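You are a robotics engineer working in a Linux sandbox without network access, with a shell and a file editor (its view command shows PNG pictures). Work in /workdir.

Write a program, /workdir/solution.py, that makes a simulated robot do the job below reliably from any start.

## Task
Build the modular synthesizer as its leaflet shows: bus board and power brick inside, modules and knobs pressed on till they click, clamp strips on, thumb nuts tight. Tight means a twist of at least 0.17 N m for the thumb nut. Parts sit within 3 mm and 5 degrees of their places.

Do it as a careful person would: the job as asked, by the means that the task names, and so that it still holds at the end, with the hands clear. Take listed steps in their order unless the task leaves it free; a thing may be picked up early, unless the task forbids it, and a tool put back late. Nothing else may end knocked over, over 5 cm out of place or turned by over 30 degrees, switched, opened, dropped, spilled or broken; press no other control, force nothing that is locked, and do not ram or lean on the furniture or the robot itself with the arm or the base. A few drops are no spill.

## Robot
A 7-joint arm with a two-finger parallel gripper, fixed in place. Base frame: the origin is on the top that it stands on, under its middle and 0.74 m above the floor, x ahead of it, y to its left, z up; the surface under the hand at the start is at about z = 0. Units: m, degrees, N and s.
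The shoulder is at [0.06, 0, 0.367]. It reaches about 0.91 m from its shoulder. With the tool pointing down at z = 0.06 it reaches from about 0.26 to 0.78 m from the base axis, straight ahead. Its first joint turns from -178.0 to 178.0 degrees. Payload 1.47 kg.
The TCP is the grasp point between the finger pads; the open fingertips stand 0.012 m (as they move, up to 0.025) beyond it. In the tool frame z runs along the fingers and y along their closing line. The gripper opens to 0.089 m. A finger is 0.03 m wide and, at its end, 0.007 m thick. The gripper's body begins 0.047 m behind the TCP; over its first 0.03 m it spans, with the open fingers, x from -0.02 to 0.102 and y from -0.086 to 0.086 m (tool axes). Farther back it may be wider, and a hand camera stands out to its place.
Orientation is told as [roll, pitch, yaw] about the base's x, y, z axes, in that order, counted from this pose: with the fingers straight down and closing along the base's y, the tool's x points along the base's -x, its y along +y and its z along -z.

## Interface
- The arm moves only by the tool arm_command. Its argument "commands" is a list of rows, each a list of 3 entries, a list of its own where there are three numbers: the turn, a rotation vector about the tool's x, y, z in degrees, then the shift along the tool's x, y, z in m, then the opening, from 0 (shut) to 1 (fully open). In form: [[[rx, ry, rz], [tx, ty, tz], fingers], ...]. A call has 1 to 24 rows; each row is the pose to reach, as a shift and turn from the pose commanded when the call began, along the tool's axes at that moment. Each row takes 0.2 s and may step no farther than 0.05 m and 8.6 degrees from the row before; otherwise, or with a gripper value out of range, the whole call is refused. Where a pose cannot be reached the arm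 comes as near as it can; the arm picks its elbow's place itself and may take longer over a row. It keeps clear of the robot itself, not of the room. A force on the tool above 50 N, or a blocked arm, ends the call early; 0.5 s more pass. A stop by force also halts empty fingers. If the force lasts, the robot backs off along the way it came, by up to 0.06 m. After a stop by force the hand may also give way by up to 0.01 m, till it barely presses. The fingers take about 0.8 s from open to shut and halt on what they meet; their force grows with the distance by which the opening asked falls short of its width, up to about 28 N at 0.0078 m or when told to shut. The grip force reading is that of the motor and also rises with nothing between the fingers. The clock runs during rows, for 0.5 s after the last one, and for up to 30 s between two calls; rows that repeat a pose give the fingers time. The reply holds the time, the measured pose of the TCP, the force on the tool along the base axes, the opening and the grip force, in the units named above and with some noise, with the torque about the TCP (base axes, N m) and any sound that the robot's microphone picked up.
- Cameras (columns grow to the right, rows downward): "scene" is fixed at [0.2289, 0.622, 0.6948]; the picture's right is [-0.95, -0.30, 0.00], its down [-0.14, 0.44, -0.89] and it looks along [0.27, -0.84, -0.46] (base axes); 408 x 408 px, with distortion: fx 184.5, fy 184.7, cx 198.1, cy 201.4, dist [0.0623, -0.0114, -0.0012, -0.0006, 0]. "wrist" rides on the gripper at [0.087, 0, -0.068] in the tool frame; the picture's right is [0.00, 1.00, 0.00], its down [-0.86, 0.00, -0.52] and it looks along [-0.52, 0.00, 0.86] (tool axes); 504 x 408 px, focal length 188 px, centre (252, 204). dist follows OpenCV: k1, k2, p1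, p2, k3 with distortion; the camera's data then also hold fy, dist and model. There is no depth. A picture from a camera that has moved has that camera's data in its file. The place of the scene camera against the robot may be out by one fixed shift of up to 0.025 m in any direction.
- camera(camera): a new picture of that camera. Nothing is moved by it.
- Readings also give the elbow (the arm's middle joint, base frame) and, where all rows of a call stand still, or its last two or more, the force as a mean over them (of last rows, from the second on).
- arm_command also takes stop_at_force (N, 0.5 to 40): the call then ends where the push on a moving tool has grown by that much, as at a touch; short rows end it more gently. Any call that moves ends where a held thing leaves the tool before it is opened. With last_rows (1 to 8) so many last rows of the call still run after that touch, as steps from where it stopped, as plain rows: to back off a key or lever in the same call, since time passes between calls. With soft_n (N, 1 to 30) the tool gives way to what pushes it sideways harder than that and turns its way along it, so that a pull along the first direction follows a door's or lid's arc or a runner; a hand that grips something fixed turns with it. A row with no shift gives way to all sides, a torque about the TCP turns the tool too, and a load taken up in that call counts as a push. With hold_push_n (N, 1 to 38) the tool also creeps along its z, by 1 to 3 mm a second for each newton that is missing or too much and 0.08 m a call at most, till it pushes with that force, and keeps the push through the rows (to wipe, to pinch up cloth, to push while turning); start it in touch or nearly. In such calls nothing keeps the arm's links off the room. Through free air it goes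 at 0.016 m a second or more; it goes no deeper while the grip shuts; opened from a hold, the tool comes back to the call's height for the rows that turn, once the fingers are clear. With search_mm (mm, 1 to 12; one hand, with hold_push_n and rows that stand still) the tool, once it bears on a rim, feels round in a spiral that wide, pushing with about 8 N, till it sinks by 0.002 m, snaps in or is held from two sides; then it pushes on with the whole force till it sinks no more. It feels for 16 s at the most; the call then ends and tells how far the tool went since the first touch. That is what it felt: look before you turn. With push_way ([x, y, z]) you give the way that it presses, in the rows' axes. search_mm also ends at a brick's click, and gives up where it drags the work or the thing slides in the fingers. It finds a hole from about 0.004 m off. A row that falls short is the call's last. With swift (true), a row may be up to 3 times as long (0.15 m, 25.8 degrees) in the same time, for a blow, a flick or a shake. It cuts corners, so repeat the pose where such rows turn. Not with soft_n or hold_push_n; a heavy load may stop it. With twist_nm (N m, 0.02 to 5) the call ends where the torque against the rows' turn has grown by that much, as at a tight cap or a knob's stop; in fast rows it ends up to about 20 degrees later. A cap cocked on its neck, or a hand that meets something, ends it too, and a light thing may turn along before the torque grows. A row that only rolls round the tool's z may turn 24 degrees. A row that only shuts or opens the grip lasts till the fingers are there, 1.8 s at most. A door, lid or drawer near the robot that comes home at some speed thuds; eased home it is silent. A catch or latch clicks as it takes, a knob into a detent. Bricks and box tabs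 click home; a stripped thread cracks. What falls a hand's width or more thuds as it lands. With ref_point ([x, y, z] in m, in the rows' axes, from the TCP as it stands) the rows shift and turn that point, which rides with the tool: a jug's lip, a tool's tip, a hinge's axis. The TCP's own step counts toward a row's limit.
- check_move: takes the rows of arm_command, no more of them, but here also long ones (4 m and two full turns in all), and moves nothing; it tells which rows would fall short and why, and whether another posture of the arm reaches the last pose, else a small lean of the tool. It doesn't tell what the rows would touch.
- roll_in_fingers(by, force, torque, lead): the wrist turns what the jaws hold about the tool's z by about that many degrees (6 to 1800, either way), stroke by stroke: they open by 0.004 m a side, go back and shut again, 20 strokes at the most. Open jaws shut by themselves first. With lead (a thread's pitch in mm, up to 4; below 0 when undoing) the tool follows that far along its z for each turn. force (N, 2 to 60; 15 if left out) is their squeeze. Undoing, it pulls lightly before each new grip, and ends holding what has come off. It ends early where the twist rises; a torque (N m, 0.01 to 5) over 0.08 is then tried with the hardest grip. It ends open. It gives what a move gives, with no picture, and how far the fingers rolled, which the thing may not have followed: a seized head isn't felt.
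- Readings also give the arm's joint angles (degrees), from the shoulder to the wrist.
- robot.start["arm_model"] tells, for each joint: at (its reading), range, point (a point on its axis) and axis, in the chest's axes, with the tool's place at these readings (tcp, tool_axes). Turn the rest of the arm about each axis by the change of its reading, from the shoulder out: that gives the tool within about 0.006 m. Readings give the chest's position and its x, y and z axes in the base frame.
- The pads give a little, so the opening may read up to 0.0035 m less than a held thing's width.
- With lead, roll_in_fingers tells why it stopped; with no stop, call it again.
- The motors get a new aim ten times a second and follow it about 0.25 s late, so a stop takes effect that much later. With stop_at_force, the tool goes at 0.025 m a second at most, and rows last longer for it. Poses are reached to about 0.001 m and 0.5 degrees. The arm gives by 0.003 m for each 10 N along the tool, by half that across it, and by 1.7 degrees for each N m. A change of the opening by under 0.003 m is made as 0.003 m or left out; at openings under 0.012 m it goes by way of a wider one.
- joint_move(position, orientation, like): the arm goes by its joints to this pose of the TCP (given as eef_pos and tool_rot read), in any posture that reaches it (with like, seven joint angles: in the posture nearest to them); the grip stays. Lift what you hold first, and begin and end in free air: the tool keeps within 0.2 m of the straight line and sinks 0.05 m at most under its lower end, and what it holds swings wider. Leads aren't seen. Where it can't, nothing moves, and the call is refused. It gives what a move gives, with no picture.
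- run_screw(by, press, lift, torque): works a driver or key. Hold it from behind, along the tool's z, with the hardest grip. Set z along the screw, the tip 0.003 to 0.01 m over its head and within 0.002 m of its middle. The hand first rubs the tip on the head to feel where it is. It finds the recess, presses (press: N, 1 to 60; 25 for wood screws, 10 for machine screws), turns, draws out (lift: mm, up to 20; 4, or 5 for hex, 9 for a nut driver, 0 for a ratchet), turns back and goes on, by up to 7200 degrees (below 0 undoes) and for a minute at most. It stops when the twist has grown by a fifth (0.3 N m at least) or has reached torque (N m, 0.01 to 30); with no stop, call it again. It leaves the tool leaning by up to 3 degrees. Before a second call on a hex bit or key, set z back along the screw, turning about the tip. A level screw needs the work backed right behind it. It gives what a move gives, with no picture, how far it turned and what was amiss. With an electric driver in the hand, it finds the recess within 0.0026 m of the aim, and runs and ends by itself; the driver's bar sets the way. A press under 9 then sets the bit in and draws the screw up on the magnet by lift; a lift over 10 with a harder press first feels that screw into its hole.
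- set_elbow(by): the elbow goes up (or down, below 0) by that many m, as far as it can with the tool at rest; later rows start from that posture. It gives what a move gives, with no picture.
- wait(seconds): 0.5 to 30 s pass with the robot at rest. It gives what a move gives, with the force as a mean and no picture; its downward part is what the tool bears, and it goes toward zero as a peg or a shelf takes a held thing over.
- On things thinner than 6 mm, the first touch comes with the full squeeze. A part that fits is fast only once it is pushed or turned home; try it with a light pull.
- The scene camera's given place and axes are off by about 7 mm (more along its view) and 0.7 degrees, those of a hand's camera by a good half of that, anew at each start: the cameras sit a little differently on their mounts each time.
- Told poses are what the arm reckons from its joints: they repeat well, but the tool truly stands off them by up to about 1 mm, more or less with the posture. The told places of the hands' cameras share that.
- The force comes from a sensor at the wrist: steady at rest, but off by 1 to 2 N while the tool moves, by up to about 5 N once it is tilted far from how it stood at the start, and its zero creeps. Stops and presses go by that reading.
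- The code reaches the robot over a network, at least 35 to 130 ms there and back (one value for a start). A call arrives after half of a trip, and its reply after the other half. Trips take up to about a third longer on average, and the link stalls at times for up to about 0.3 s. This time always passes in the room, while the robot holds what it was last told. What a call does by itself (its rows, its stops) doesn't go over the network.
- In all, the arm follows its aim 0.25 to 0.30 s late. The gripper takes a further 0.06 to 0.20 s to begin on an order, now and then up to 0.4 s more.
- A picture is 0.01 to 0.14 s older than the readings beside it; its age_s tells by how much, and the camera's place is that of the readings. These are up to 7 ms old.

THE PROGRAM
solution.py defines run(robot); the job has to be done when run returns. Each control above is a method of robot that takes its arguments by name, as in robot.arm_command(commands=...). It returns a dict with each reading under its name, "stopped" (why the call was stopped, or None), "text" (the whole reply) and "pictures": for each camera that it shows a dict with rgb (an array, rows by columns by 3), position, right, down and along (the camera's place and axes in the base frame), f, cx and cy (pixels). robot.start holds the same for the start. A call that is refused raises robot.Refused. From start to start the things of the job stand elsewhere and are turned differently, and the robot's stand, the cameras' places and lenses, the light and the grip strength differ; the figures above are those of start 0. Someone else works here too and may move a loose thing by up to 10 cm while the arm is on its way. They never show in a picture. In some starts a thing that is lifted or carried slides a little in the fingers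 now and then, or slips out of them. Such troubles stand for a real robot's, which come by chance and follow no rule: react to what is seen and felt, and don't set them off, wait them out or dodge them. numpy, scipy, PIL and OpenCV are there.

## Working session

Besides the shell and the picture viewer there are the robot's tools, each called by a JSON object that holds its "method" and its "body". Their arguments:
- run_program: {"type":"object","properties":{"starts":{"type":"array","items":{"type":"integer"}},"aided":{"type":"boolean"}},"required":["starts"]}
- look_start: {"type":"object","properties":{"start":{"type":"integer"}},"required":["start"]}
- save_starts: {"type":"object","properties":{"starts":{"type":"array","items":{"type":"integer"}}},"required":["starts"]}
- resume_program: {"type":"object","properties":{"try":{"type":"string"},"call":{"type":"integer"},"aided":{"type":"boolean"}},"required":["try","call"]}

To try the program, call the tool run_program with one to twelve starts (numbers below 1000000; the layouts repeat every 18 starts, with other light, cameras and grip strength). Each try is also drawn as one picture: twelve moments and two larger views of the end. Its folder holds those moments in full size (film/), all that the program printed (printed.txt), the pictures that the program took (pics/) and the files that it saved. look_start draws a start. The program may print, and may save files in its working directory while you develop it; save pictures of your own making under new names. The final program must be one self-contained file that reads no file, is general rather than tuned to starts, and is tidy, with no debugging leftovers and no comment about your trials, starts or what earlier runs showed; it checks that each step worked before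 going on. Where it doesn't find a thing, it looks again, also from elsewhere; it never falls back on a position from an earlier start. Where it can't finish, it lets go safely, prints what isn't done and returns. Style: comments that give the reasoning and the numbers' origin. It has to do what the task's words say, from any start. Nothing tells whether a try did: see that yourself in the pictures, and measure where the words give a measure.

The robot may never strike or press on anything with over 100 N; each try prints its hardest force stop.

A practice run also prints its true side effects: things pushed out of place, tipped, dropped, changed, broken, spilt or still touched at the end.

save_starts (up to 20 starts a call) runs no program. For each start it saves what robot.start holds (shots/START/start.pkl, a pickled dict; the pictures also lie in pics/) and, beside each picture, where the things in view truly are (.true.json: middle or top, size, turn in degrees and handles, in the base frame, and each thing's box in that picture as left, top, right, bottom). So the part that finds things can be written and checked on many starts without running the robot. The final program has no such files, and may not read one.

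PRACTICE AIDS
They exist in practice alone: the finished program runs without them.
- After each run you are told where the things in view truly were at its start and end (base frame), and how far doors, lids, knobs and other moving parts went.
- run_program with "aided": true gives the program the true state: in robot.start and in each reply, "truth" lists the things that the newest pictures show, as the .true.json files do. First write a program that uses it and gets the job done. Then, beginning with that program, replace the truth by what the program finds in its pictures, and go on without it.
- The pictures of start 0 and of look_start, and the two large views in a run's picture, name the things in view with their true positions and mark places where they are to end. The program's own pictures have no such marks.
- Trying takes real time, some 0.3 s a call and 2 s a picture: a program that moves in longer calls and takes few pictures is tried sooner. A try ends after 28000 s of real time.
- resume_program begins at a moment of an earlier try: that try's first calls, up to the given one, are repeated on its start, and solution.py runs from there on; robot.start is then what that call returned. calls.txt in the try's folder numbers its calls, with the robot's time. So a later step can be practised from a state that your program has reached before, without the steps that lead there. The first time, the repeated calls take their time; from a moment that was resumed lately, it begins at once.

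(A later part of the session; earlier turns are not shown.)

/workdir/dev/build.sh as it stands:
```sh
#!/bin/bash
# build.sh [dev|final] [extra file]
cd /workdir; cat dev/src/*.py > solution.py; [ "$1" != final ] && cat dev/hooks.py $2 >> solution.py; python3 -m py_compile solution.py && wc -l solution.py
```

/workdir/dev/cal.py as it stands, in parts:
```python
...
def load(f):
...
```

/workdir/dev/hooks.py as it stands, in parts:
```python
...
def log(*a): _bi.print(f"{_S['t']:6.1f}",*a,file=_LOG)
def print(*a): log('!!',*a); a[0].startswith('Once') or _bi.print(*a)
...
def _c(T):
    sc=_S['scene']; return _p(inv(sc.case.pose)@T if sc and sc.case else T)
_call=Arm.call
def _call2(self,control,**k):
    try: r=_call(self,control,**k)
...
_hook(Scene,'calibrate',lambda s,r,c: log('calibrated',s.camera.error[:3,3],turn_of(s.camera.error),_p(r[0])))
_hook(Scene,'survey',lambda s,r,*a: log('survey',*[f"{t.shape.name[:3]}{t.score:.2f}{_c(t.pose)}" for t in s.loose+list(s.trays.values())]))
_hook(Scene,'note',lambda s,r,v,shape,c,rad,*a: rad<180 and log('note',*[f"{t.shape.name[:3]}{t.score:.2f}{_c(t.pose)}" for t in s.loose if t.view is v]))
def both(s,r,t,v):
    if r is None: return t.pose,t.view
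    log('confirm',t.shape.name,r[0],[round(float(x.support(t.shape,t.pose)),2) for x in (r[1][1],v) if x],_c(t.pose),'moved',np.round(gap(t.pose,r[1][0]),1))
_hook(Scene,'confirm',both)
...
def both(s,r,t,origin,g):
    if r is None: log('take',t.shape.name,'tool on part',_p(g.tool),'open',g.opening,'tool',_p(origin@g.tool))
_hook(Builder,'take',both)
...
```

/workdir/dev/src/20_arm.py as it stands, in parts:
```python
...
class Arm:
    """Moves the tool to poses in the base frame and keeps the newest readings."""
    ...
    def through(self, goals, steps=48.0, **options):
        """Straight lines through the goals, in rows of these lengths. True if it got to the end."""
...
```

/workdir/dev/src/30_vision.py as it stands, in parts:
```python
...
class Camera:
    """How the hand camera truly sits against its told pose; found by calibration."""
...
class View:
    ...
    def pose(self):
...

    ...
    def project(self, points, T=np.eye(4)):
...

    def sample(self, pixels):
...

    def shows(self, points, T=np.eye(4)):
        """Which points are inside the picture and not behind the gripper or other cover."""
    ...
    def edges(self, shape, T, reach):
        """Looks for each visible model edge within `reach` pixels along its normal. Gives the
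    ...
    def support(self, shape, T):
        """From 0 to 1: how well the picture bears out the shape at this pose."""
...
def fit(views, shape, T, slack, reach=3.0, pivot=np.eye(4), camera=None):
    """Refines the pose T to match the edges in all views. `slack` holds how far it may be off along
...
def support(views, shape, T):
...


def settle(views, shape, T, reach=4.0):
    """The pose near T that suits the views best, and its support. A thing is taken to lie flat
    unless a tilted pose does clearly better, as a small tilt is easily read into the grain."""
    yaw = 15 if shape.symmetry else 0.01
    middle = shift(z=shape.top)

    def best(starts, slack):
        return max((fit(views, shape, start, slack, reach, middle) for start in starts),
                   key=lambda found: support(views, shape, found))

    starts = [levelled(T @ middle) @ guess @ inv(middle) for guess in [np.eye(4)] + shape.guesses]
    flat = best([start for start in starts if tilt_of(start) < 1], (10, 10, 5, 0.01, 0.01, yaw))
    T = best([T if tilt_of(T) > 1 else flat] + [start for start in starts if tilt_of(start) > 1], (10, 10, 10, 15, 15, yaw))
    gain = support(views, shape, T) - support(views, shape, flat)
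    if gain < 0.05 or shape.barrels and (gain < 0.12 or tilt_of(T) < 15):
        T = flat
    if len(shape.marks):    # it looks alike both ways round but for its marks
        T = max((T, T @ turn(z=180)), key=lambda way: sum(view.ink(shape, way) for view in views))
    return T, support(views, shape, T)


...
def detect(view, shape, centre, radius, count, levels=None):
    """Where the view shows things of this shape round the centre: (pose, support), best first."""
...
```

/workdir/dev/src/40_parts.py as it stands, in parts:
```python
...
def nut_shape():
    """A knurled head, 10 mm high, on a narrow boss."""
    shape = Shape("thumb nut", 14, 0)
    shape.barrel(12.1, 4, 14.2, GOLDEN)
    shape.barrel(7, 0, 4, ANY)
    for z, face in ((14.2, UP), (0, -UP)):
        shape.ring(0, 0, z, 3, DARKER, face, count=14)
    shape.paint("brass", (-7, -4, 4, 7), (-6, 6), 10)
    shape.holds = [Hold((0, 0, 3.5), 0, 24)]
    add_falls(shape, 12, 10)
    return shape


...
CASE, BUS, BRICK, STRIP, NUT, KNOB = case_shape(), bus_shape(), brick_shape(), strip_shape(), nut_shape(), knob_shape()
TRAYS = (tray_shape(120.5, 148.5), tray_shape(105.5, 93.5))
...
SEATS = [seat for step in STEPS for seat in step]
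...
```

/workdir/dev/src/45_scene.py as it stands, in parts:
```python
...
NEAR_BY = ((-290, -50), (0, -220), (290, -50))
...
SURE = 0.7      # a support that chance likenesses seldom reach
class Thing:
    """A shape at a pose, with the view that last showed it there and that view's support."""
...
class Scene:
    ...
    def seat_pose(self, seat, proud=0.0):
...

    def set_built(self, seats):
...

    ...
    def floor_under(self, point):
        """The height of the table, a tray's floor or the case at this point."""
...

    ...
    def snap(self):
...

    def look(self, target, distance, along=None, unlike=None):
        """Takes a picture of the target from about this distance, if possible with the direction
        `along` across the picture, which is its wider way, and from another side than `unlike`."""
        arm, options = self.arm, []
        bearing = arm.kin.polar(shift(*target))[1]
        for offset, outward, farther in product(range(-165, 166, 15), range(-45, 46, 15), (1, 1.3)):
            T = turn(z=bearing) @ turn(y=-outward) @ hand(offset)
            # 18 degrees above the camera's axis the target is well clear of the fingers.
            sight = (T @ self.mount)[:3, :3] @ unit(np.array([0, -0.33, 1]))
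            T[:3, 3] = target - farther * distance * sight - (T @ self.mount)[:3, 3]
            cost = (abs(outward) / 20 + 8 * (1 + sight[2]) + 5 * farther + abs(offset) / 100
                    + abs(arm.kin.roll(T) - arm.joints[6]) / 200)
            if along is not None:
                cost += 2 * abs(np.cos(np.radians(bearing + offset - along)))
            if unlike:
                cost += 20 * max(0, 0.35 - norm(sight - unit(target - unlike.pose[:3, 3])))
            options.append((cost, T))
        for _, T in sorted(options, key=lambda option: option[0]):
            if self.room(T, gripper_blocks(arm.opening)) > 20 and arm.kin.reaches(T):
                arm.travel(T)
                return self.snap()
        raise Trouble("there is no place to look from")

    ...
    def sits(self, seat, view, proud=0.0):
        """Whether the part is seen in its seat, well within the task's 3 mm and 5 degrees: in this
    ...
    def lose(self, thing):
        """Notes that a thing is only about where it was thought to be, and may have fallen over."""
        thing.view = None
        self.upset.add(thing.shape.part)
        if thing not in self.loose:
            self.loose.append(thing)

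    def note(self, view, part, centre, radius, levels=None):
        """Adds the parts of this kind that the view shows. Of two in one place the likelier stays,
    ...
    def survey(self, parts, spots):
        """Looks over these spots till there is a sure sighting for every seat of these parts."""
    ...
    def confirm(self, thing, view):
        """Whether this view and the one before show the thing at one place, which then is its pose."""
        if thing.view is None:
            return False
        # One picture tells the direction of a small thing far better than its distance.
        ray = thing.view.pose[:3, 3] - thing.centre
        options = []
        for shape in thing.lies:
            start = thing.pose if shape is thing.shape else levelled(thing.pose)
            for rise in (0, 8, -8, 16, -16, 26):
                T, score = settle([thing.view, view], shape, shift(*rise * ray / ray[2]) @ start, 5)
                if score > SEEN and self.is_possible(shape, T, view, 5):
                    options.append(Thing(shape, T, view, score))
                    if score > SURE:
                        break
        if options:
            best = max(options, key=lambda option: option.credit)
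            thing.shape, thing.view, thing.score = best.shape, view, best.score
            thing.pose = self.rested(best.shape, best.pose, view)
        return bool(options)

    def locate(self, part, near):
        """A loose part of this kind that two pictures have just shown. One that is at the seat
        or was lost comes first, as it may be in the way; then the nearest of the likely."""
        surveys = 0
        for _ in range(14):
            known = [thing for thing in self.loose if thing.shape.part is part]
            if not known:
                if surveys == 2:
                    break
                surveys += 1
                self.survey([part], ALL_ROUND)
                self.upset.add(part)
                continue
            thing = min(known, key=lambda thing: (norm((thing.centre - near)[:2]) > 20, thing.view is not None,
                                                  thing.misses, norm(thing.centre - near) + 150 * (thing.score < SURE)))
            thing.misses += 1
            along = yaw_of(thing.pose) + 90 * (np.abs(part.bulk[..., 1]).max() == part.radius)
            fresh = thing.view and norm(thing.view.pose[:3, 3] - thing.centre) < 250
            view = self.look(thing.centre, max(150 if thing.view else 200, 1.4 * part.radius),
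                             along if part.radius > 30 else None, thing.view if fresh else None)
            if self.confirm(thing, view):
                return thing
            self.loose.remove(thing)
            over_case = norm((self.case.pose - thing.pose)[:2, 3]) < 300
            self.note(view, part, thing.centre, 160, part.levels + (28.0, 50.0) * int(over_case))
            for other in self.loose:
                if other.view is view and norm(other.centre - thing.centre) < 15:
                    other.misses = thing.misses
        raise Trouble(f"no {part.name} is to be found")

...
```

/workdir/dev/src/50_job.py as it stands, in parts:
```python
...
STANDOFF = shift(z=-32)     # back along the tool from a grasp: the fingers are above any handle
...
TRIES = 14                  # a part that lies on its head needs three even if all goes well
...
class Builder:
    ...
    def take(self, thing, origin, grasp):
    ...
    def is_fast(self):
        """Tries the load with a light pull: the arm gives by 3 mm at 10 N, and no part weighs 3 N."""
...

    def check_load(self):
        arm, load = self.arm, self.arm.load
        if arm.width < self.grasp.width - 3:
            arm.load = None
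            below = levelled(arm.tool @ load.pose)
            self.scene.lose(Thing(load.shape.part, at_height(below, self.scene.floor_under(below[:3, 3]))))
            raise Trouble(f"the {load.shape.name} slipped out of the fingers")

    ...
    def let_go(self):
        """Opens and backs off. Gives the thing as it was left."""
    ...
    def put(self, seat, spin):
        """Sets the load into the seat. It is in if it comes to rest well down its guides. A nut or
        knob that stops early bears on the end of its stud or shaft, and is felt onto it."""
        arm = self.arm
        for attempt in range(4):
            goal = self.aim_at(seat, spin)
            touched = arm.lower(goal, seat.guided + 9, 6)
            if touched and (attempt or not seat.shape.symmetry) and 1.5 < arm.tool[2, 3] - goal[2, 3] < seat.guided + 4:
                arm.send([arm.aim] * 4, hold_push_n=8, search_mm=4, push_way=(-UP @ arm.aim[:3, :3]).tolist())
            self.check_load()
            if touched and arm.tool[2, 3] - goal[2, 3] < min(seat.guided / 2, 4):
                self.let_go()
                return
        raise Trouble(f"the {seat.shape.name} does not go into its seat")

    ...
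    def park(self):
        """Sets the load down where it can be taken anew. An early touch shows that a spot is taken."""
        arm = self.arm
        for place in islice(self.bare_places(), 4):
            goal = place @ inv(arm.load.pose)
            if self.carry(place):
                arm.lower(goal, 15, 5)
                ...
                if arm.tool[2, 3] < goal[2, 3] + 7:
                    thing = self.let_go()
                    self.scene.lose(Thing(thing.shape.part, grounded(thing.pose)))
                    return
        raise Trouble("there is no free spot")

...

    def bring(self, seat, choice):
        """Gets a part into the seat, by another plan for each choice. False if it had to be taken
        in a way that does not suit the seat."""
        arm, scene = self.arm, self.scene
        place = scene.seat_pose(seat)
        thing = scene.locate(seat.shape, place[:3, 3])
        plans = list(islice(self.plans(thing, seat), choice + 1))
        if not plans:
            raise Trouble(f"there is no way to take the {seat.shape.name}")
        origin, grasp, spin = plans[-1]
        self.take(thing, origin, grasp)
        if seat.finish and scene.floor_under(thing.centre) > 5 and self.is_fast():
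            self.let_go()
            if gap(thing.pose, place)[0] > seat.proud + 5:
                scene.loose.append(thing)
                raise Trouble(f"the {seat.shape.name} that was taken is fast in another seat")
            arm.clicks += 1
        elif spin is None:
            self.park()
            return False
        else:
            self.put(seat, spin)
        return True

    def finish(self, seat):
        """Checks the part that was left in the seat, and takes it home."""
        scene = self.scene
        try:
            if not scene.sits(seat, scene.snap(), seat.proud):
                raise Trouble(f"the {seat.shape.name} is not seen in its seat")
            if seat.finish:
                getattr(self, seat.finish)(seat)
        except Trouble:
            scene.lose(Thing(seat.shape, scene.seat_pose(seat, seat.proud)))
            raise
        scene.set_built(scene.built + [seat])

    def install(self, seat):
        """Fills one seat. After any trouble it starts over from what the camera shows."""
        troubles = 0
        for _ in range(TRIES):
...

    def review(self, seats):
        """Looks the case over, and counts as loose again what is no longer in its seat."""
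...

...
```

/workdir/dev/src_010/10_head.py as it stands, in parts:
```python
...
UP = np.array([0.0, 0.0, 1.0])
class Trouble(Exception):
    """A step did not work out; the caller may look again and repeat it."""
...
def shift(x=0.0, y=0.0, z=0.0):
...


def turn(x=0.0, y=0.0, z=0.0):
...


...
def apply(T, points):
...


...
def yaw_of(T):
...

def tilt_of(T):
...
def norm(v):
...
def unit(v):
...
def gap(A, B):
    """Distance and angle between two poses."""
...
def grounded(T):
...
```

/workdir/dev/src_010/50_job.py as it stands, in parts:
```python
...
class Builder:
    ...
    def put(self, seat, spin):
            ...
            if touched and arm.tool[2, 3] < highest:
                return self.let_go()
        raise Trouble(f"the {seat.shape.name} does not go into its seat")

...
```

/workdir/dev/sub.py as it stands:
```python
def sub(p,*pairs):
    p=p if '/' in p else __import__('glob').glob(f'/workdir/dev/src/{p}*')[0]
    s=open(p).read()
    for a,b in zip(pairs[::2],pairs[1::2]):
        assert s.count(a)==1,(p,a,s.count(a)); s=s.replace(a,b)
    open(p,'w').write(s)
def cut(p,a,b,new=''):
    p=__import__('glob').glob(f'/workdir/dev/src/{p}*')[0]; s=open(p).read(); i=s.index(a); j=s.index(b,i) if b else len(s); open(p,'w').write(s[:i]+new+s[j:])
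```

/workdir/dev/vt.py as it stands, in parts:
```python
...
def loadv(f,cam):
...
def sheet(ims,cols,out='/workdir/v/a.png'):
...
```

```bash
cd /workdir && python3 - <<'EOF'
exec(open('dev/sub.py').read())
sub('45','''        """Notes that a thing is only about where it was thought to be, and may have fallen over."""
        thing.view = None
        self.upset.add(thing.shape.part)
        if thing not in self.loose:
            self.loose.append(thing)
''','''        """Notes that a thing has left the hand, and that no picture has shown it since."""
        thing.view = None
        if thing not in self.loose:
            self.loose.append(thing)
''','''            thing.misses += 1
''','''            thing.misses += 1
            if thing.view is None:
                self.upset.add(part)
''')
sub('50','''        arm.load = None
        arm.through([arm.aim @ STANDOFF] * 2)
''','''        arm.load = None
        self.scene.lose(thing)
        arm.through([arm.aim @ STANDOFF] * 2)
''','''                self.let_go()
                return
        raise Trouble(f"the {seat.shape.name} does not go''','''                return self.let_go()
        raise Trouble(f"the {seat.shape.name} does not go''','''                    thing = self.let_go()
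                    self.scene.lose(Thing(thing.shape.part, grounded(thing.pose)))
                    return
''','''                    return self.let_go()
''')
cut('50','    def bring(self','    def review(self','''    def bring(self, seat, choice):
        """Gets a part into the seat, by another plan for each choice. Gives the thing as it was
        left there, or None if it had to be taken in a way that does not suit the seat."""
        arm, scene = self.arm, self.scene
        place = scene.seat_pose(seat)
        thing = scene.locate(seat.shape, place[:3, 3])
        plans = list(islice(self.plans(thing, seat), choice + 1))
        if not plans:
            raise Trouble(f"there is no way to take the {seat.shape.name}")
        origin, grasp, spin = plans[-1]
        self.take(thing, origin, grasp)
        if seat.finish and scene.floor_under(thing.centre) > 5 and self.is_fast():
            left = self.let_go()
            if gap(thing.pose, place)[0] > seat.proud + 5:
                left.view, left.misses = thing.view, TRIES
                raise Trouble(f"the {seat.shape.name} that was taken is fast in another seat")
            arm.clicks += 1
            return left
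        if spin is None:
            self.park()
            return None
        left = self.put(seat, spin)
        if not scene.sits(seat, scene.snap(), seat.proud):
            raise Trouble(f"the {seat.shape.name} is not seen in its seat")
        return left

    def finish(self, seat, thing):
        scene = self.scene
        scene.loose.remove(thing)       # the hand is to go for it, not to keep clear of it
        try:
            if seat.finish:
                getattr(self, seat.finish)(seat)
        except Trouble:
            scene.lose(thing)
            raise
        scene.set_built(scene.built + [seat])

    def install(self, seat):
        """Fills one seat. After any trouble it starts over from what the camera shows."""
        troubles = 0
        for _ in range(TRIES):
            try:
                if self.arm.load:
                    self.park()
                thing = self.bring(seat, troubles // 2)
                if thing:
                    self.finish(seat, thing)
                    return
            except Trouble as trouble:
                troubles += 1
                print(f"Once more: {trouble}.")
        raise Trouble(f"the {seat.shape.name} could not be fitted")

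''')
sub('dev/hooks.py','''f"{t.shape.name[:3]}{t.score:.2f}{_c(t.pose)}" for t in s.loose if t.view is v''','''f"{_n(t.shape)}{t.score:.2f}{_c(t.pose)}" for t in s.loose if t.view is v''',
"log('confirm',t.shape.name,","log('confirm',_n(t.shape),","log('take',t.shape.name,","log('take',_n(t.shape),",
'''f"{t.shape.name[:3]}{t.score:.2f}{_c(t.pose)}" for t in s.loose+''','''f"{_n(t.shape)}{t.score:.2f}{_c(t.pose)}" for t in s.loose+''',
"_call=Arm.call\n","def _n(s): return s.name[:3]+('','/side/','/head/')[s.part.lies.index(s)]\n_call=Arm.call\n")
EOF
dev/build.sh dev
cat >> dev/vt.py <<'EOF'
def things(v):
    t=v.truth or []; return t['things'] if isinstance(t,dict) else t
def nm(s): return s.name[:3]+('','/side/','/head/')[s.part.lies.index(s)]
def pp(T): return f"[{T[0,3]:.1f} {T[1,3]:.1f} {T[2,3]:.1f} y{yaw_of(T):.0f} T{tilt_of(T):.0f}]"
def getv(run,n,cam=None):
    cam=cam or Camera(); v=loadv(glob.glob(f'/workdir/runs/{run}/v{n:03d}*')[0],cam); cam.error=v.extra['error']; return v
def scene_of(run,v):
    d=pickle.load(open('/workdir/shots/0/start.pkl','rb')); B=Builder(type('R',(),dict(start=d))); sc=B.scene; sc.camera=v.camera
    sc.bench=v.extra['case']; sc.case=Thing(CASE,sc.bench); sc.set_built([SEATS[k] for k in v.extra['built']])
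    for f in sorted(glob.glob(f'/workdir/runs/{run}/v0*survey.pkl'))[:3]:
        w=loadv(f,v.camera); sc.overviews.append(w)
        for x,y in NEAR_BY:
            c=apply(w.extra['case'],(x,y,10))
            if norm(c[:2]-w.pose[:2,3])<220:
                for S in TRAYS:
                    for T,s in detect(w,S,c,110,1):
                        if s>SURE: sc.trays[S]=Thing(S,grounded(T),w,s)
    return B,sc
EOF
cat > /tmp/t.py <<'EOF'
exec(open('/workdir/dev/vt.py').read())
for run,rng,key in (('010_start18',range(133,143),'nut'),('010_start21',range(61,75),'nut'),('010_start22',range(104,119),'knob'),('010_start28',range(44,50),'strip')):
    for n in rng:
        try: v=getv(run,n)
        except IndexError: continue
        odd=[(t['tilt'],np.round(np.array(t['centre'])*1000)) for t in things(v) if key in t['name'] and t.get('tilt',0)>20]
        print(run,n,v.tag,[(a,b,round(norm(b-v.pose[:3,3]))) for a,b in odd])
EOF
python3 /tmp/t.py
```

```text
1675 solution.py
010_start18 133 locate [(180, array([ 552., -329.,    7.]), 327)]
010_start18 134 locate [(180, array([ 552., -329.,    7.]), 343)]
010_start18 135 locate [(180, array([ 552., -329.,    7.]), 204)]
010_start18 136 locate [(180, array([ 552., -329.,    7.]), 171)]
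010_start18 137 locate [(180, array([ 552., -329.,    7.]), 211)]
010_start18 138 take [(180, array([ 552., -329.,    7.]), 178)]
010_start18 139 locate [(180, array([ 552., -329.,    7.]), 307)]
010_start18 140 locate [(180, array([ 552., -329.,    7.]), 159)]
010_start18 141 locate [(180, array([ 552., -329.,    7.]), 157)]
010_start18 142 locate [(180, array([ 552., -329.,    7.]), 306)]
010_start21 61 carry []
010_start21 62 carry []
010_start21 63 bring [(90, array([527., -38.,  18.]), 196)]
010_start21 64 sits [(90, array([527., -38.,  18.]), 213)]
010_start21 65 sits [(90, array([527., -38.,  18.]), 222)]
010_start21 66 locate [(90, array([527., -38.,  18.]), 216)]
010_start21 67 locate [(90, array([527., -38.,  18.]), 301)]
010_start21 68 take [(90, array([527., -38.,  18.]), 338)]
010_start21 69 carry [(90, array([527., -38.,  18.]), 178)]
010_start21 70 carry [(90, array([527., -38.,  18.]), 177)]
010_start21 71 bring [(90, array([527., -38.,  18.]), 185)]
010_start21 72 tighten [(90, array([527., -38.,  18.]), 182)]
010_start21 73 tighten [(90, array([527., -38.,  18.]), 194)]
010_start21 74 locate [(90, array([527., -38.,  18.]), 377)]
010_start22 104 take []
010_start22 105 carry []
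010_start22 106 bring [(59, array([ 176., -428.,   64.]), 151)]
010_start22 107 sits [(59, array([ 176., -428.,   64.]), 156)]
010_start22 108 sits [(59, array([ 176., -428.,   64.]), 155)]
010_start22 109 locate [(59, array([ 176., -428.,   64.]), 162)]
010_start22 110 locate [(59, array([ 176., -428.,   64.]), 347)]
010_start22 111 take [(59, array([ 176., -428.,   64.]), 371)]
010_start22 112 carry [(59, array([ 176., -428.,   64.]), 146)]
010_start22 113 carry [(59, array([ 176., -428.,   64.]), 149)]
010_start22 114 carry [(59, array([ 176., -428.,   64.]), 148)]
010_start22 115 carry [(53, array([ 174., -425.,   64.]), 145)]
010_start22 116 carry [(53, array([ 174., -425.,   64.]), 142)]
010_start22 117 carry [(53, array([ 174., -425.,   64.]), 136)]
010_start22 118 park []
010_start28 44 locate []
010_start28 45 take []
010_start28 46 locate [(90, array([ 419., -341.,   26.]), 174)]
010_start28 47 locate [(90, array([ 419., -341.,   26.]), 195)]
010_start28 48 take [(90, array([ 419., -341.,   26.]), 182)]
010_start28 49 carry [(90, array([ 419., -342.,   26.]), 321)]
```

```bash
cd /workdir && cat > /tmp/t.py <<'EOF'
exec(open('/workdir/dev/vt.py').read())
for run,pairs,part,key in (('010_start18',((135,136),(137,138),(140,141),(133,140)),NUT,'nut'),('010_start21',((63,64),(65,66),(69,71),(72,73),(67,69)),NUT,'nut'),('010_start22',((106,107),(108,109),(107,108)),KNOB,'knob'),('010_start28',((46,47),(47,48)),STRIP,'strip')):
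    B=None
    for a,b in pairs:
        va=getv(run,a); vb=getv(run,b,va.camera)
        if B is None: B,sc=scene_of(run,va)
        t=[t for t in things(va) if key in t['name'] and t.get('tilt',0)>20][0]; c=np.array(t['centre'])*1000
        sc.loose=[]; sc.upset={part}; t0=time.time()
        sc.note(va,part,c+(20,20,0),160,part.levels+((28.,50.) if 'knob' in key else ()))
        print(run,a,b,'truth',c,t['tilt'],t['yaw'],'floor',sc.floor_under(c),'t',round(time.time()-t0,1))
        for th in sc.loose:
            near=norm((th.centre-c)[:2])<40
            s=f"   {'*' if near else ' '} {nm(th.shape)} {th.score:.2f} {pp(th.pose)}"
            if near:
                t0=time.time(); per=[]
                for S in part.lies:
                    q=copy(th); q.lies=[S]; ok=sc.confirm(q,vb); per.append(f"{nm(S)} {q.score:.2f}" if ok else nm(S)+' -')
                ok=sc.confirm(th,vb); s+=f" -> {ok} {nm(th.shape)} {th.score:.2f} {pp(th.pose)} {per} t{(time.time()-t0)/2:.1f}"
            print(s)
EOF
python3 /tmp/t.py
```

```text
010_start18 135 136 truth [ 552. -329.    7.] 180 16.0 floor 0.0 t 2.8
   * thu 0.70 [550.4 -329.1 3.7 y-0 T0] -> True thu 0.70 [551.0 -328.9 0.0 y-0 T0] ['thu 0.70', 'thu/side/ 0.52', 'thu/head/ 0.69'] t2.3
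010_start18 137 138 truth [ 552. -329.    7.] 180 16.0 floor 0.0 t 1.9
   * thu/head/ 0.68 [550.3 -333.7 -3.5 y0 T16] -> True thu/side/ 0.50 [550.0 -333.9 4.0 y46 T0] ['thu -', 'thu/side/ 0.50', 'thu/head/ -'] t2.3
010_start18 140 141 truth [ 552. -329.    7.] 180 16.0 floor 0.0 t 0.9
   * thu 0.83 [552.7 -329.4 2.2 y-0 T0] -> True thu 0.71 [551.1 -328.5 -0.0 y0 T0] ['thu 0.71', 'thu/side/ 0.49', 'thu/head/ 0.62'] t2.0
010_start18 133 140 truth [ 552. -329.    7.] 180 16.0 floor 0.0 t 2.0
     thu/side/ 0.47 [443.2 -281.4 4.9 y18 T0]
010_start21 63 64 truth [527. -38.  18.] 90 -12.0 floor 0.0 t 2.0
   * thu/head/ 0.46 [528.6 -41.7 0.8 y0 T0] -> True thu/side/ 0.53 [526.0 -38.8 7.6 y-103 T0] ['thu -', 'thu/side/ 0.53', 'thu/head/ -'] t2.3
010_start21 65 66 truth [527. -38.  18.] 90 -12.0 floor 0.0 t 2.1
   * thu/side/ 0.57 [528.6 -45.5 1.1 y158 T0] -> True thu/side/ 0.52 [523.5 -42.4 10.2 y72 T0] ['thu -', 'thu/side/ 0.52', 'thu/head/ -'] t2.1
010_start21 69 71 truth [527. -38.  18.] 90 -12.0 floor 0.0 t 2.0
   * thu/side/ 0.57 [526.1 -43.1 3.9 y79 T0] -> True thu/side/ 0.75 [526.5 -40.1 5.4 y-101 T0] ['thu 0.46', 'thu/side/ 0.75', 'thu/head/ -'] t1.0
010_start21 72 73 truth [527. -38.  18.] 90 -12.0 floor 0.0 t 2.0
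     thu 0.59 [388.8 -30.8 4.2 y-1 T21]
   * thu/head/ 0.55 [527.7 -43.2 1.1 y0 T0] -> True thu/side/ 0.51 [526.7 -40.1 6.6 y-103 T0] ['thu -', 'thu/side/ 0.51', 'thu/head/ -'] t2.3
010_start21 67 69 truth [527. -38.  18.] 90 -12.0 floor 0.0 t 0.2
010_start22 106 107 truth [ 176. -428.   64.] 59 -2.0 floor 50.0 t 5.3
   * kno/side/ 0.88 [172.9 -427.2 53.2 y173 T33] -> True kno/side/ 0.61 [171.2 -427.5 57.4 y172 T32] ['kno -', 'kno/side/ 0.61', 'kno/head/ 0.46'] t2.0
     kno/side/ 0.63 [137.1 -301.3 2.3 y-0 T0]
     kno/head/ 0.47 [139.1 -321.2 26.8 y-0 T0]
010_start22 108 109 truth [ 176. -428.   64.] 59 -2.0 floor 50.0 t 5.1
   * kno/side/ 0.83 [172.6 -427.4 48.5 y-8 T33] -> True kno/side/ 0.73 [171.4 -427.2 55.6 y-8 T34] ['kno -', 'kno/side/ 0.73', 'kno/head/ -'] t0.8
     kno/side/ 0.68 [136.0 -314.8 26.4 y-179 T0]
     kno/side/ 0.66 [138.2 -470.8 1.6 y160 T0]
     kno/side/ 0.45 [320.1 -488.0 2.6 y53 T0]
     kno/head/ 0.46 [171.0 -374.2 49.3 y0 T0]
010_start22 107 108 truth [ 176. -428.   64.] 59 -2.0 floor 50.0 t 5.4
   * kno/side/ 0.67 [178.5 -428.1 49.9 y170 T0] -> True kno/side/ 0.67 [171.4 -427.3 55.2 y-7 T33] ['kno 0.51', 'kno/side/ 0.67', 'kno/head/ -'] t2.0
     kno/side/ 0.64 [255.0 -444.4 50.1 y89 T0]
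     kno/side/ 0.56 [126.2 -386.2 1.7 y118 T0]
     kno/head/ 0.45 [256.4 -312.8 49.3 y0 T0]
010_start28 46 47 truth [ 419. -341.   26.] 90 87.0 floor 0.0 t 0.8
     cla 0.90 [357.7 -340.8 18.7 y90 T0]
010_start28 47 48 truth [ 419. -341.   26.] 90 87.0 floor 0.0 t 1.0
     cla 0.86 [357.8 -339.5 18.6 y90 T0]
   * cla/side/ 0.90 [421.5 -351.9 9.4 y87 T0] -> True cla/side/ 0.91 [419.4 -342.6 18.4 y87 T1] ['cla -', 'cla/side/ 0.91'] t0.5
     cla/side/ 0.61 [302.9 -318.9 14.2 y92 T0]
```

```bash
cd /workdir && cat > /tmp/z2.py <<'EOF'
exec(open('/workdir/dev/vt.py').read())
ims=[]
def crop(v,c,items,sc=10,size=300):
    a=cv2.resize((255*(v.image/255)**(1/1.2)).astype(np.uint8),None,fx=sc,fy=sc,interpolation=cv2.INTER_CUBIC)
    u=(v.project(c)+0.5)*sc-0.5
    if items:
        for S,T in items:
            P,n,f,k=v.edges(S,T,2.0)
            for p,q,w in zip(v.project(P,T),f,k): cv2.circle(a,tuple(np.round((p+.5)*sc-.5).astype(int)),2,(0,255,255) if w>.5 and norm(p-q)<1 else (255,0,255),-1)
    return cv2.getRectSubPix(a,(size,size),tuple(map(float,u)))
rows=[[],[],[],[]]
for n in (135,136,137,138,140,141):
    v=getv('010_start18',n); c=np.array([551.3,-328.8,7.]); S=NUT.lies[2]; T=fit([v],S,shift(551.3,-328.8,0),(1,1,.01,.01,.01,.01),2)
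    rows[0].append(crop(v,c,None)); rows[1].append(crop(v,c,[(S,T)]))
for n in (63,64,66,69,71,72):
    v=getv('010_start21',n); c=np.array([526.5,-40,17.5]); S=NUT.lies[1]; T=fit([v],S,shift(526.5,-40,5.5)@turn(z=-102),(1,1,.01,.01,.01,.01),2)
    rows[2].append(crop(v,c,None)); rows[3].append(crop(v,c,[(S,T)]))
sheet(sum(rows,[]),6)
EOF
python3 /tmp/z2.py
```

```text
(no output)
```

View /workdir/v/a.png

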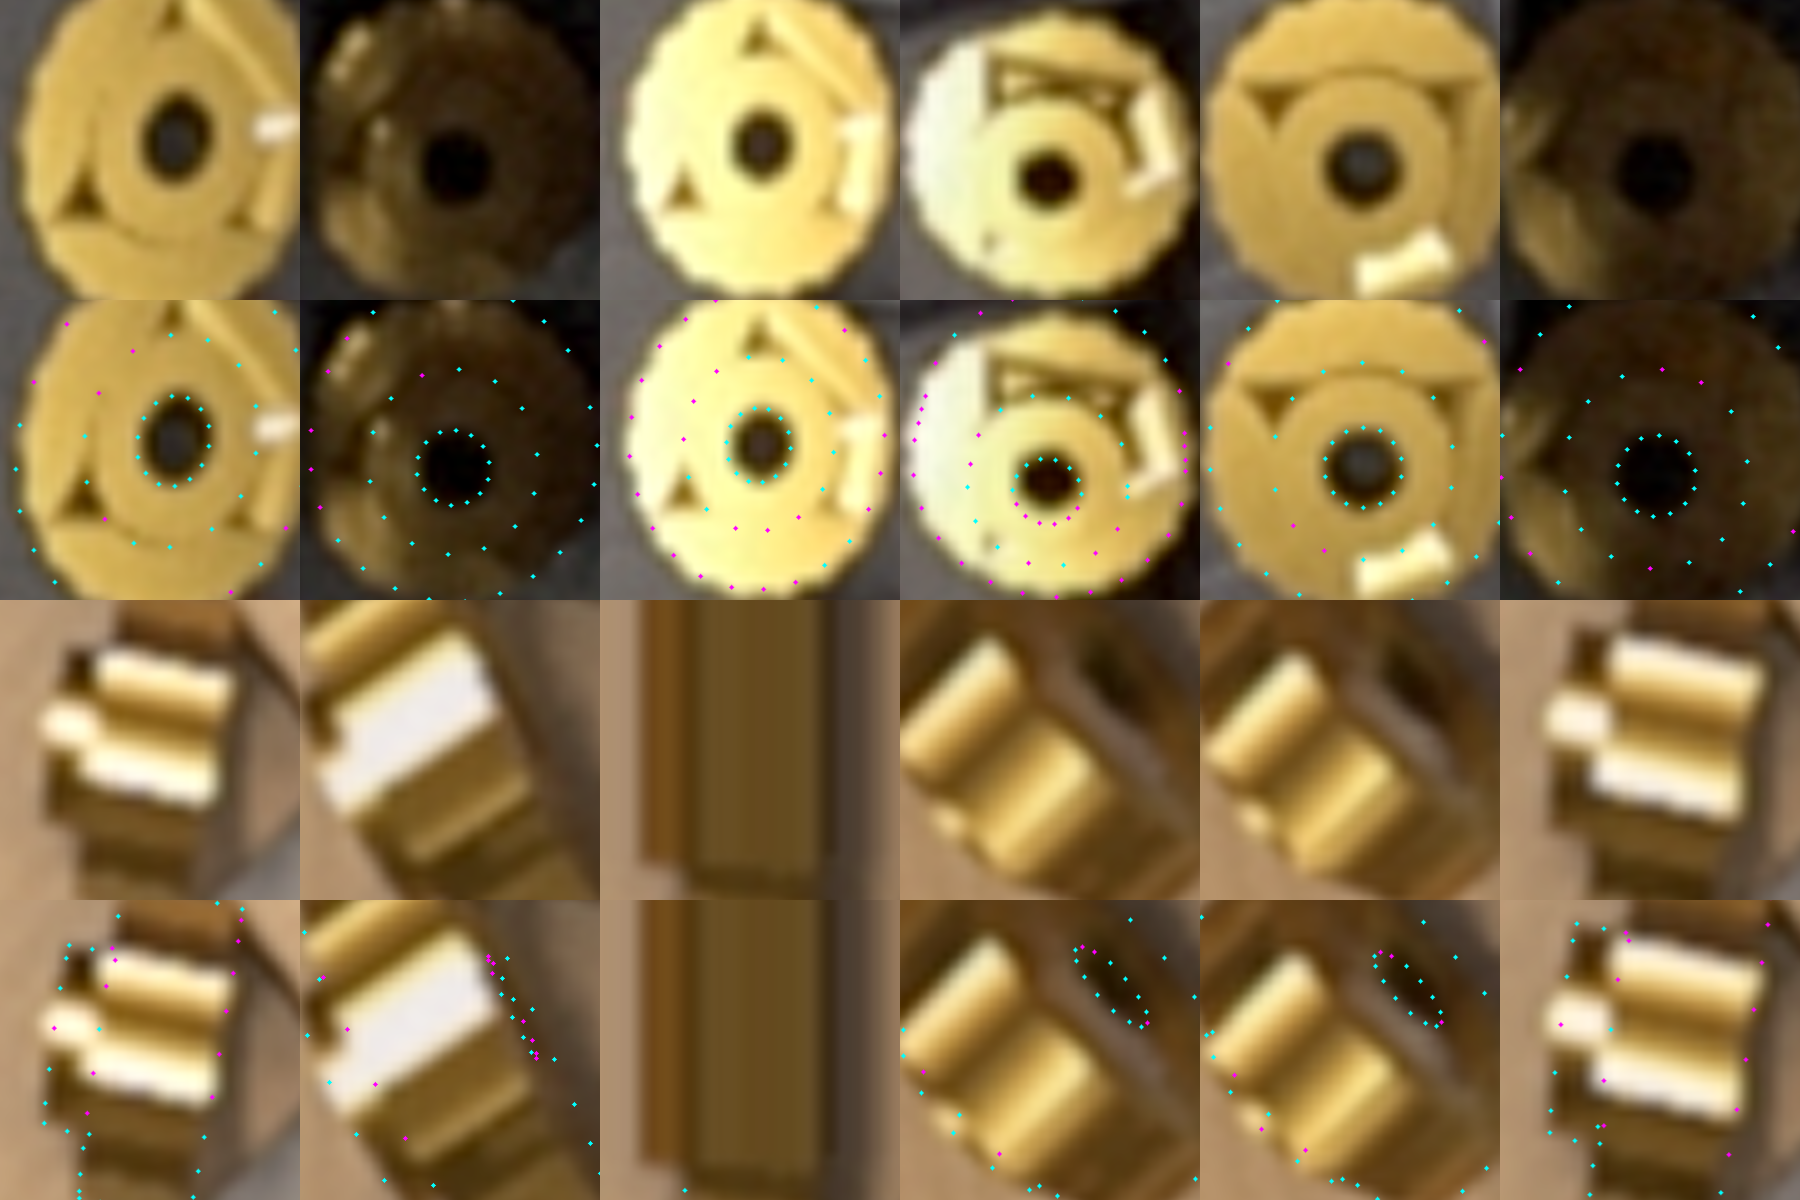

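```bash
cd /workdir && cat > /tmp/z3.py <<'EOF'
exec(open('/workdir/dev/vt.py').read())
def crop(v,c,size=220,mm=40):
    # square-on crop toward the point
    eye=v.pose[:3,3]; z=unit(c-eye); x=unit(np.cross(UP,z)); y=np.cross(z,x); g=(np.arange(size)-size/2)*mm/size
    P=c+g[None,:,None]*x-g[:,None,None]*y; a=v.sample(v.project(P)); a=255*(a/max(np.percentile(a,97),60)).clip(0,1)**(1/1.2); a=a.astype(np.uint8).copy()
    cv2.putText(a,f"{np.degrees(np.arccos(-z[2])):.0f} {norm(c-eye):.0f}",(2,12),0,0.45,(255,0,0),1); return a
ims=[]
for n in (133,135,136,137,138,139,140,141):
    v=getv('010_start18',n); ims.append(crop(v,np.array([551.3,-328.8,7.])))
for run in ('010_start18','010_start19','010_start20','010_start22'):
    k=0
    for f in sorted(glob.glob(f'runs/{run}/v*')):
        if not ('take' in f or 'locate' in f): continue
        v=getv(run,int(f.split('/v')[1][:3]))
        if not 9<=len(v.extra['built'])<13: continue
        L=[np.array(t['centre'])*1000 for t in things(v) if t['name']=='thumb nut' and t['centre'][2]<0.02 and t.get('tilt',0)<5]
        L=[c for c in L if norm(c-v.pose[:3,3])<190 and v.shows(c[None])[0]]
        if L and k<6: ims.append(crop(v,min(L,key=lambda c:norm(c-v.pose[:3,3])))); k+=1
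sheet(ims,8)
EOF
python3 /tmp/z3.py
```

```text
(no output)
```

View /workdir/v/a.png

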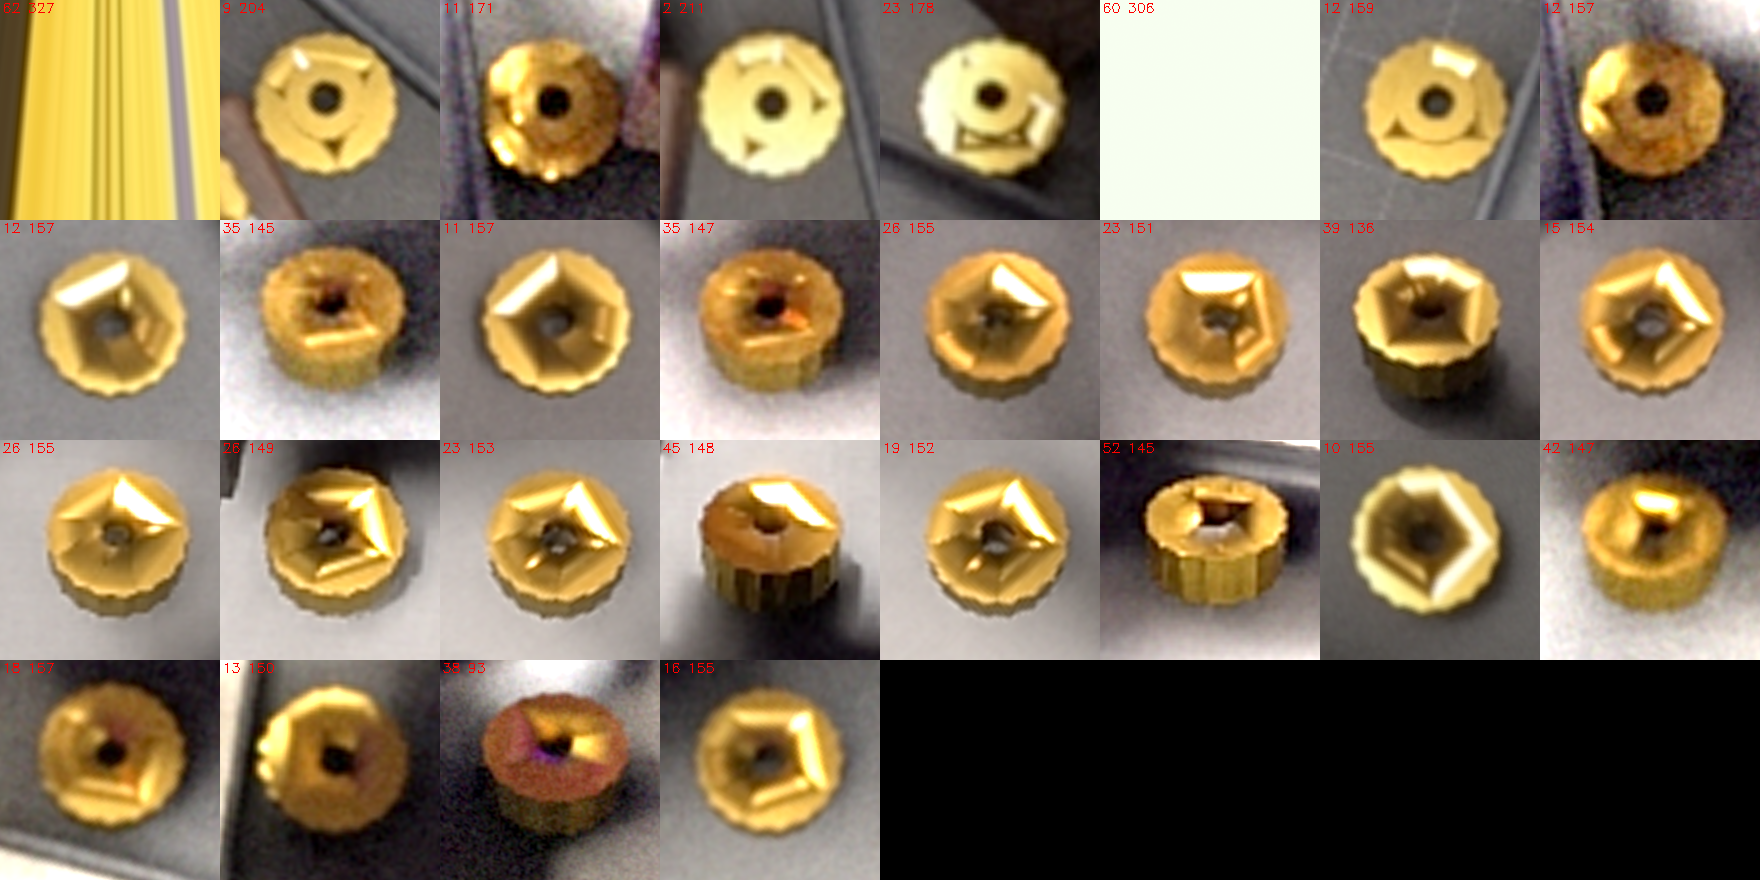

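```bash
cd /workdir && python3 - <<'EOF'
exec(open('dev/sub.py').read())
sub('45','''    def look(self, target, distance, along=None, unlike=None):
        """Takes a picture of the target from about this distance, if possible with the direction
        `along` across the picture, which is its wider way, and from another side than `unlike`."""''',
'''    def look(self, target, distance, along=None, unlike=None, aslant=False):
        """Takes a picture of the target from about this distance, if possible with the direction
        `along` across the picture, which is its wider way, from another side than `unlike`, and
        if `aslant` from 35 degrees or more off the vertical."""''',
'''            if along is not None:
''','''            if aslant:
                cost += 30 * max(0, -sight[2] - np.cos(np.radians(35)))
            if along is not None:
''','''        options = []
        for shape in thing.lies:''','''        views, options = [thing.view, view], []
        for shape in thing.lies:''','''settle([thing.view, view], shape,''','''settle(views, shape,''',
'''options.append(Thing(shape, T, view, score))''','''options.append(Thing(shape, T, view, np.mean([each.support(shape, T) for each in views])))''',
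'''            view = self.look(thing.centre, max(150 if thing.view else 200, 1.4 * part.radius),
                             along if part.radius > 30 else None, thing.view if fresh else None)
''','''            # From straight above, a nut on its head is much like an upright one.
            view = self.look(thing.centre, max(150 if thing.view else 200, 1.4 * part.radius),
                             along if part.radius > 30 else None, thing.view if fresh else None, len(thing.lies) > 2)
''')
EOF
dev/build.sh dev; python3 /tmp/p.py 2>&1 | tail -6 | cut -c1-700
```

```text
1679 solution.py
0 4 T0z235 T0z235 T0z235 T0z235 T0z235 T15z226 T0z235 T15z225 T0z235 bus:L0/0/w10+10/j-52>-70 pow:L0/0/w50+10/j55>-64 red:L0/18/w22+10/j24>20 blu:L0/10/w10+10/j-77>-69 yel:L0/0/w10+10/j105>113 gre:L15/25/w22+10/j12>26 whi:L15/39/w22+10/j22>29 cla:L0/0/w16+10/j27>16 cla:L0/0/w16+10/j31>29 thu:L0/0/w24+10/j37>13 thu:L0/10/w24+10/j-30>-6 thu:L15/10/w24+10/j101>23 thu:L15/18/w24+10/j56>-21 kno:L0/10/w20+10/j46>-67 kno:L0/10/w20+10/j53>107 kno:L0/0/w20+10/j-6>-72 kno:L0/0/w20+10/j0>-63 kno:L0/10/w20+10/j-26>-71 kno:L0/0/w20+10/j-6>-69 kno:L0/10/w20+10/j65>114
2 4 T0z235 T0z235 T0z235 T0z235 T0z235 T15z226 T0z235 T0z235 T0z235 bus:L0/0/w10+10/j-24>-65 pow:L0/0/w50+10/j-56>-58 red:L0/10/w10+10/j-59>-67 blu:L0/0/w10+10/j110>116 yel:L0/0/w10+10/j113>118 gre:L0/10/w22+10/j18>31 whi:L15/32/w22+10/j28>36 cla:L0/0/w16+10/j42>19 cla:L0/0/w16+10/j45>34 thu:L0/10/w24+10/j31>16 thu:L15/10/w24+10/j101>47 thu:L15/18/w24+10/j-3>30 thu:L15/25/w24+10/j59>-17 kno:L0/10/w20+10/j54>-63 kno:L0/10/w20+10/j61>110 kno:L0/10/w20+10/j-26>-68 kno:L0/0/w20+10/j-6>-58 kno:L0/10/w20+10/j-29>-66 kno:L0/0/w20+10/j4>-63 kno:L0/10/w20+10/j75>120
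4 4 T0z235 T0z235 T0z235 T0z235 T0z235 T15z225 T0z235 T0z235 T0z235 bus:L0/0/w10+10/j-30>-69 pow:L0/0/w50+10/j15>-62 red:L0/0/w10+10/j118>110 blu:L0/0/w10+10/j107>112 yel:L0/0/w10+10/j-21>115 gre:L0/10/w22+10/j15>27 whi:L15/25/w22+10/j25>31 cla:L0/0/w16+10/j44>15 cla:L0/0/w16+10/j48>30 thu:L0/10/w24+10/j-136>12 thu:L15/18/w24+10/j-4>43 thu:L15/25/w24+10/j-2>24 thu:L15/25/w24+10/j62>25 kno:L0/10/w20+10/j54>-66 kno:L0/10/w20+10/j60>107 kno:L0/10/w20+10/j-26>-72 kno:L0/0/w20+10/j-6>-61 kno:L0/10/w20+10/j-28>-70 kno:L0/0/w20+10/j5>-68 kno:L0/10/w20+10/j77>116
8 4 T0z235 T0z235 T0z235 T0z235 T0z235 T15z227 T0z235 T15z225 T0z235 bus:L0/0/w10+10/j-58>-71 pow:L0/0/w50+10/j-64>-65 red:L0/10/w22+10/j23>18 blu:L0/0/w10+10/j103>110 yel:L0/0/w10+10/j92>112 gre:L15/18/w22+10/j12>24 whi:L15/39/w22+10/j21>27 cla:L0/0/w16+10/j32>14 cla:L0/0/w16+10/j36>27 thu:L0/10/w24+6/j-54>11 thu:L15/18/w24+10/j-15>38 thu:L15/18/w24+10/j-17>20 thu:L15/39/w24+10/j-70>52 kno:L0/10/w20+10/j53>-68 kno:L0/10/w20+10/j46>105 kno:L0/10/w20+10/j-20>-74 kno:L0/0/w20+10/j1>-64 kno:L0/10/w20+10/j7>107 kno:L0/0/w20+10/j-3>-71 kno:L0/10/w20+10/j68>112
10 4 T0z235 T0z235 T0z235 T0z235 T0z235 T15z312 T0z235 T0z235 T0z235 bus:L0/0/w10+10/j-34>-70 pow:L0/25/w50+6/j109>-63 red:L0/0/w10+10/j114>110 blu:L0/0/w10+10/j103>112 yel:L0/0/w10+10/j105>114 gre:L0/10/w22+10/j12>27 whi:L15/18/w22+10/j22>31 cla:L0/0/w16+10/j40>15 cla:L0/0/w16+10/j44>30 thu:L0/10/w24+10/j-136>12 thu:L15/18/w24+10/j-4>43 thu:L15/25/w24+10/j-2>23 thu:L15/25/w24+10/j62>24 kno:L0/10/w20+10/j53>-66 kno:L0/10/w20+10/j60>106 kno:L0/10/w20+10/j-26>-73 kno:L0/0/w20+10/j-6>-62 kno:L0/10/w20+10/j-28>-71 kno:L0/0/w20+10/j5>-68 kno:L0/10/w20+10/j77>115
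12 3 T0z235 T0z235 T0z235 T0z235 T0z235 T15z225 T0z235 T0z235 T0z235 bus:L0/0/w10+10/j-40>-69 pow:L0/0/w50+10/j26>-62 red:L0/0/w10+10/j114>110 blu:L0/0/w10+10/j103>112 yel:L0/0/w10+10/j9>115 gre:L0/10/w22+10/j12>27 whi:L15/18/w22+10/j22>31 cla:L0/0/w16+10/j35>15 cla:L0/0/w16+10/j39>30 thu:L0/10/w24+10/j-136>12 thu:L15/18/w24+10/j-4>43 thu:L15/25/w24+10/j-2>24 thu:L15/25/w24+10/j62>25 kno:L0/10/w20+10/j53>-66 kno:L0/10/w20+10/j60>107 kno:L0/10/w20+10/j-26>-72 kno:L0/0/w20+10/j-6>-61 kno:L0/10/w20+10/j-28>-70 kno:L0/0/w20+10/j5>-68 kno:L0/10/w20+10/j77>116
```

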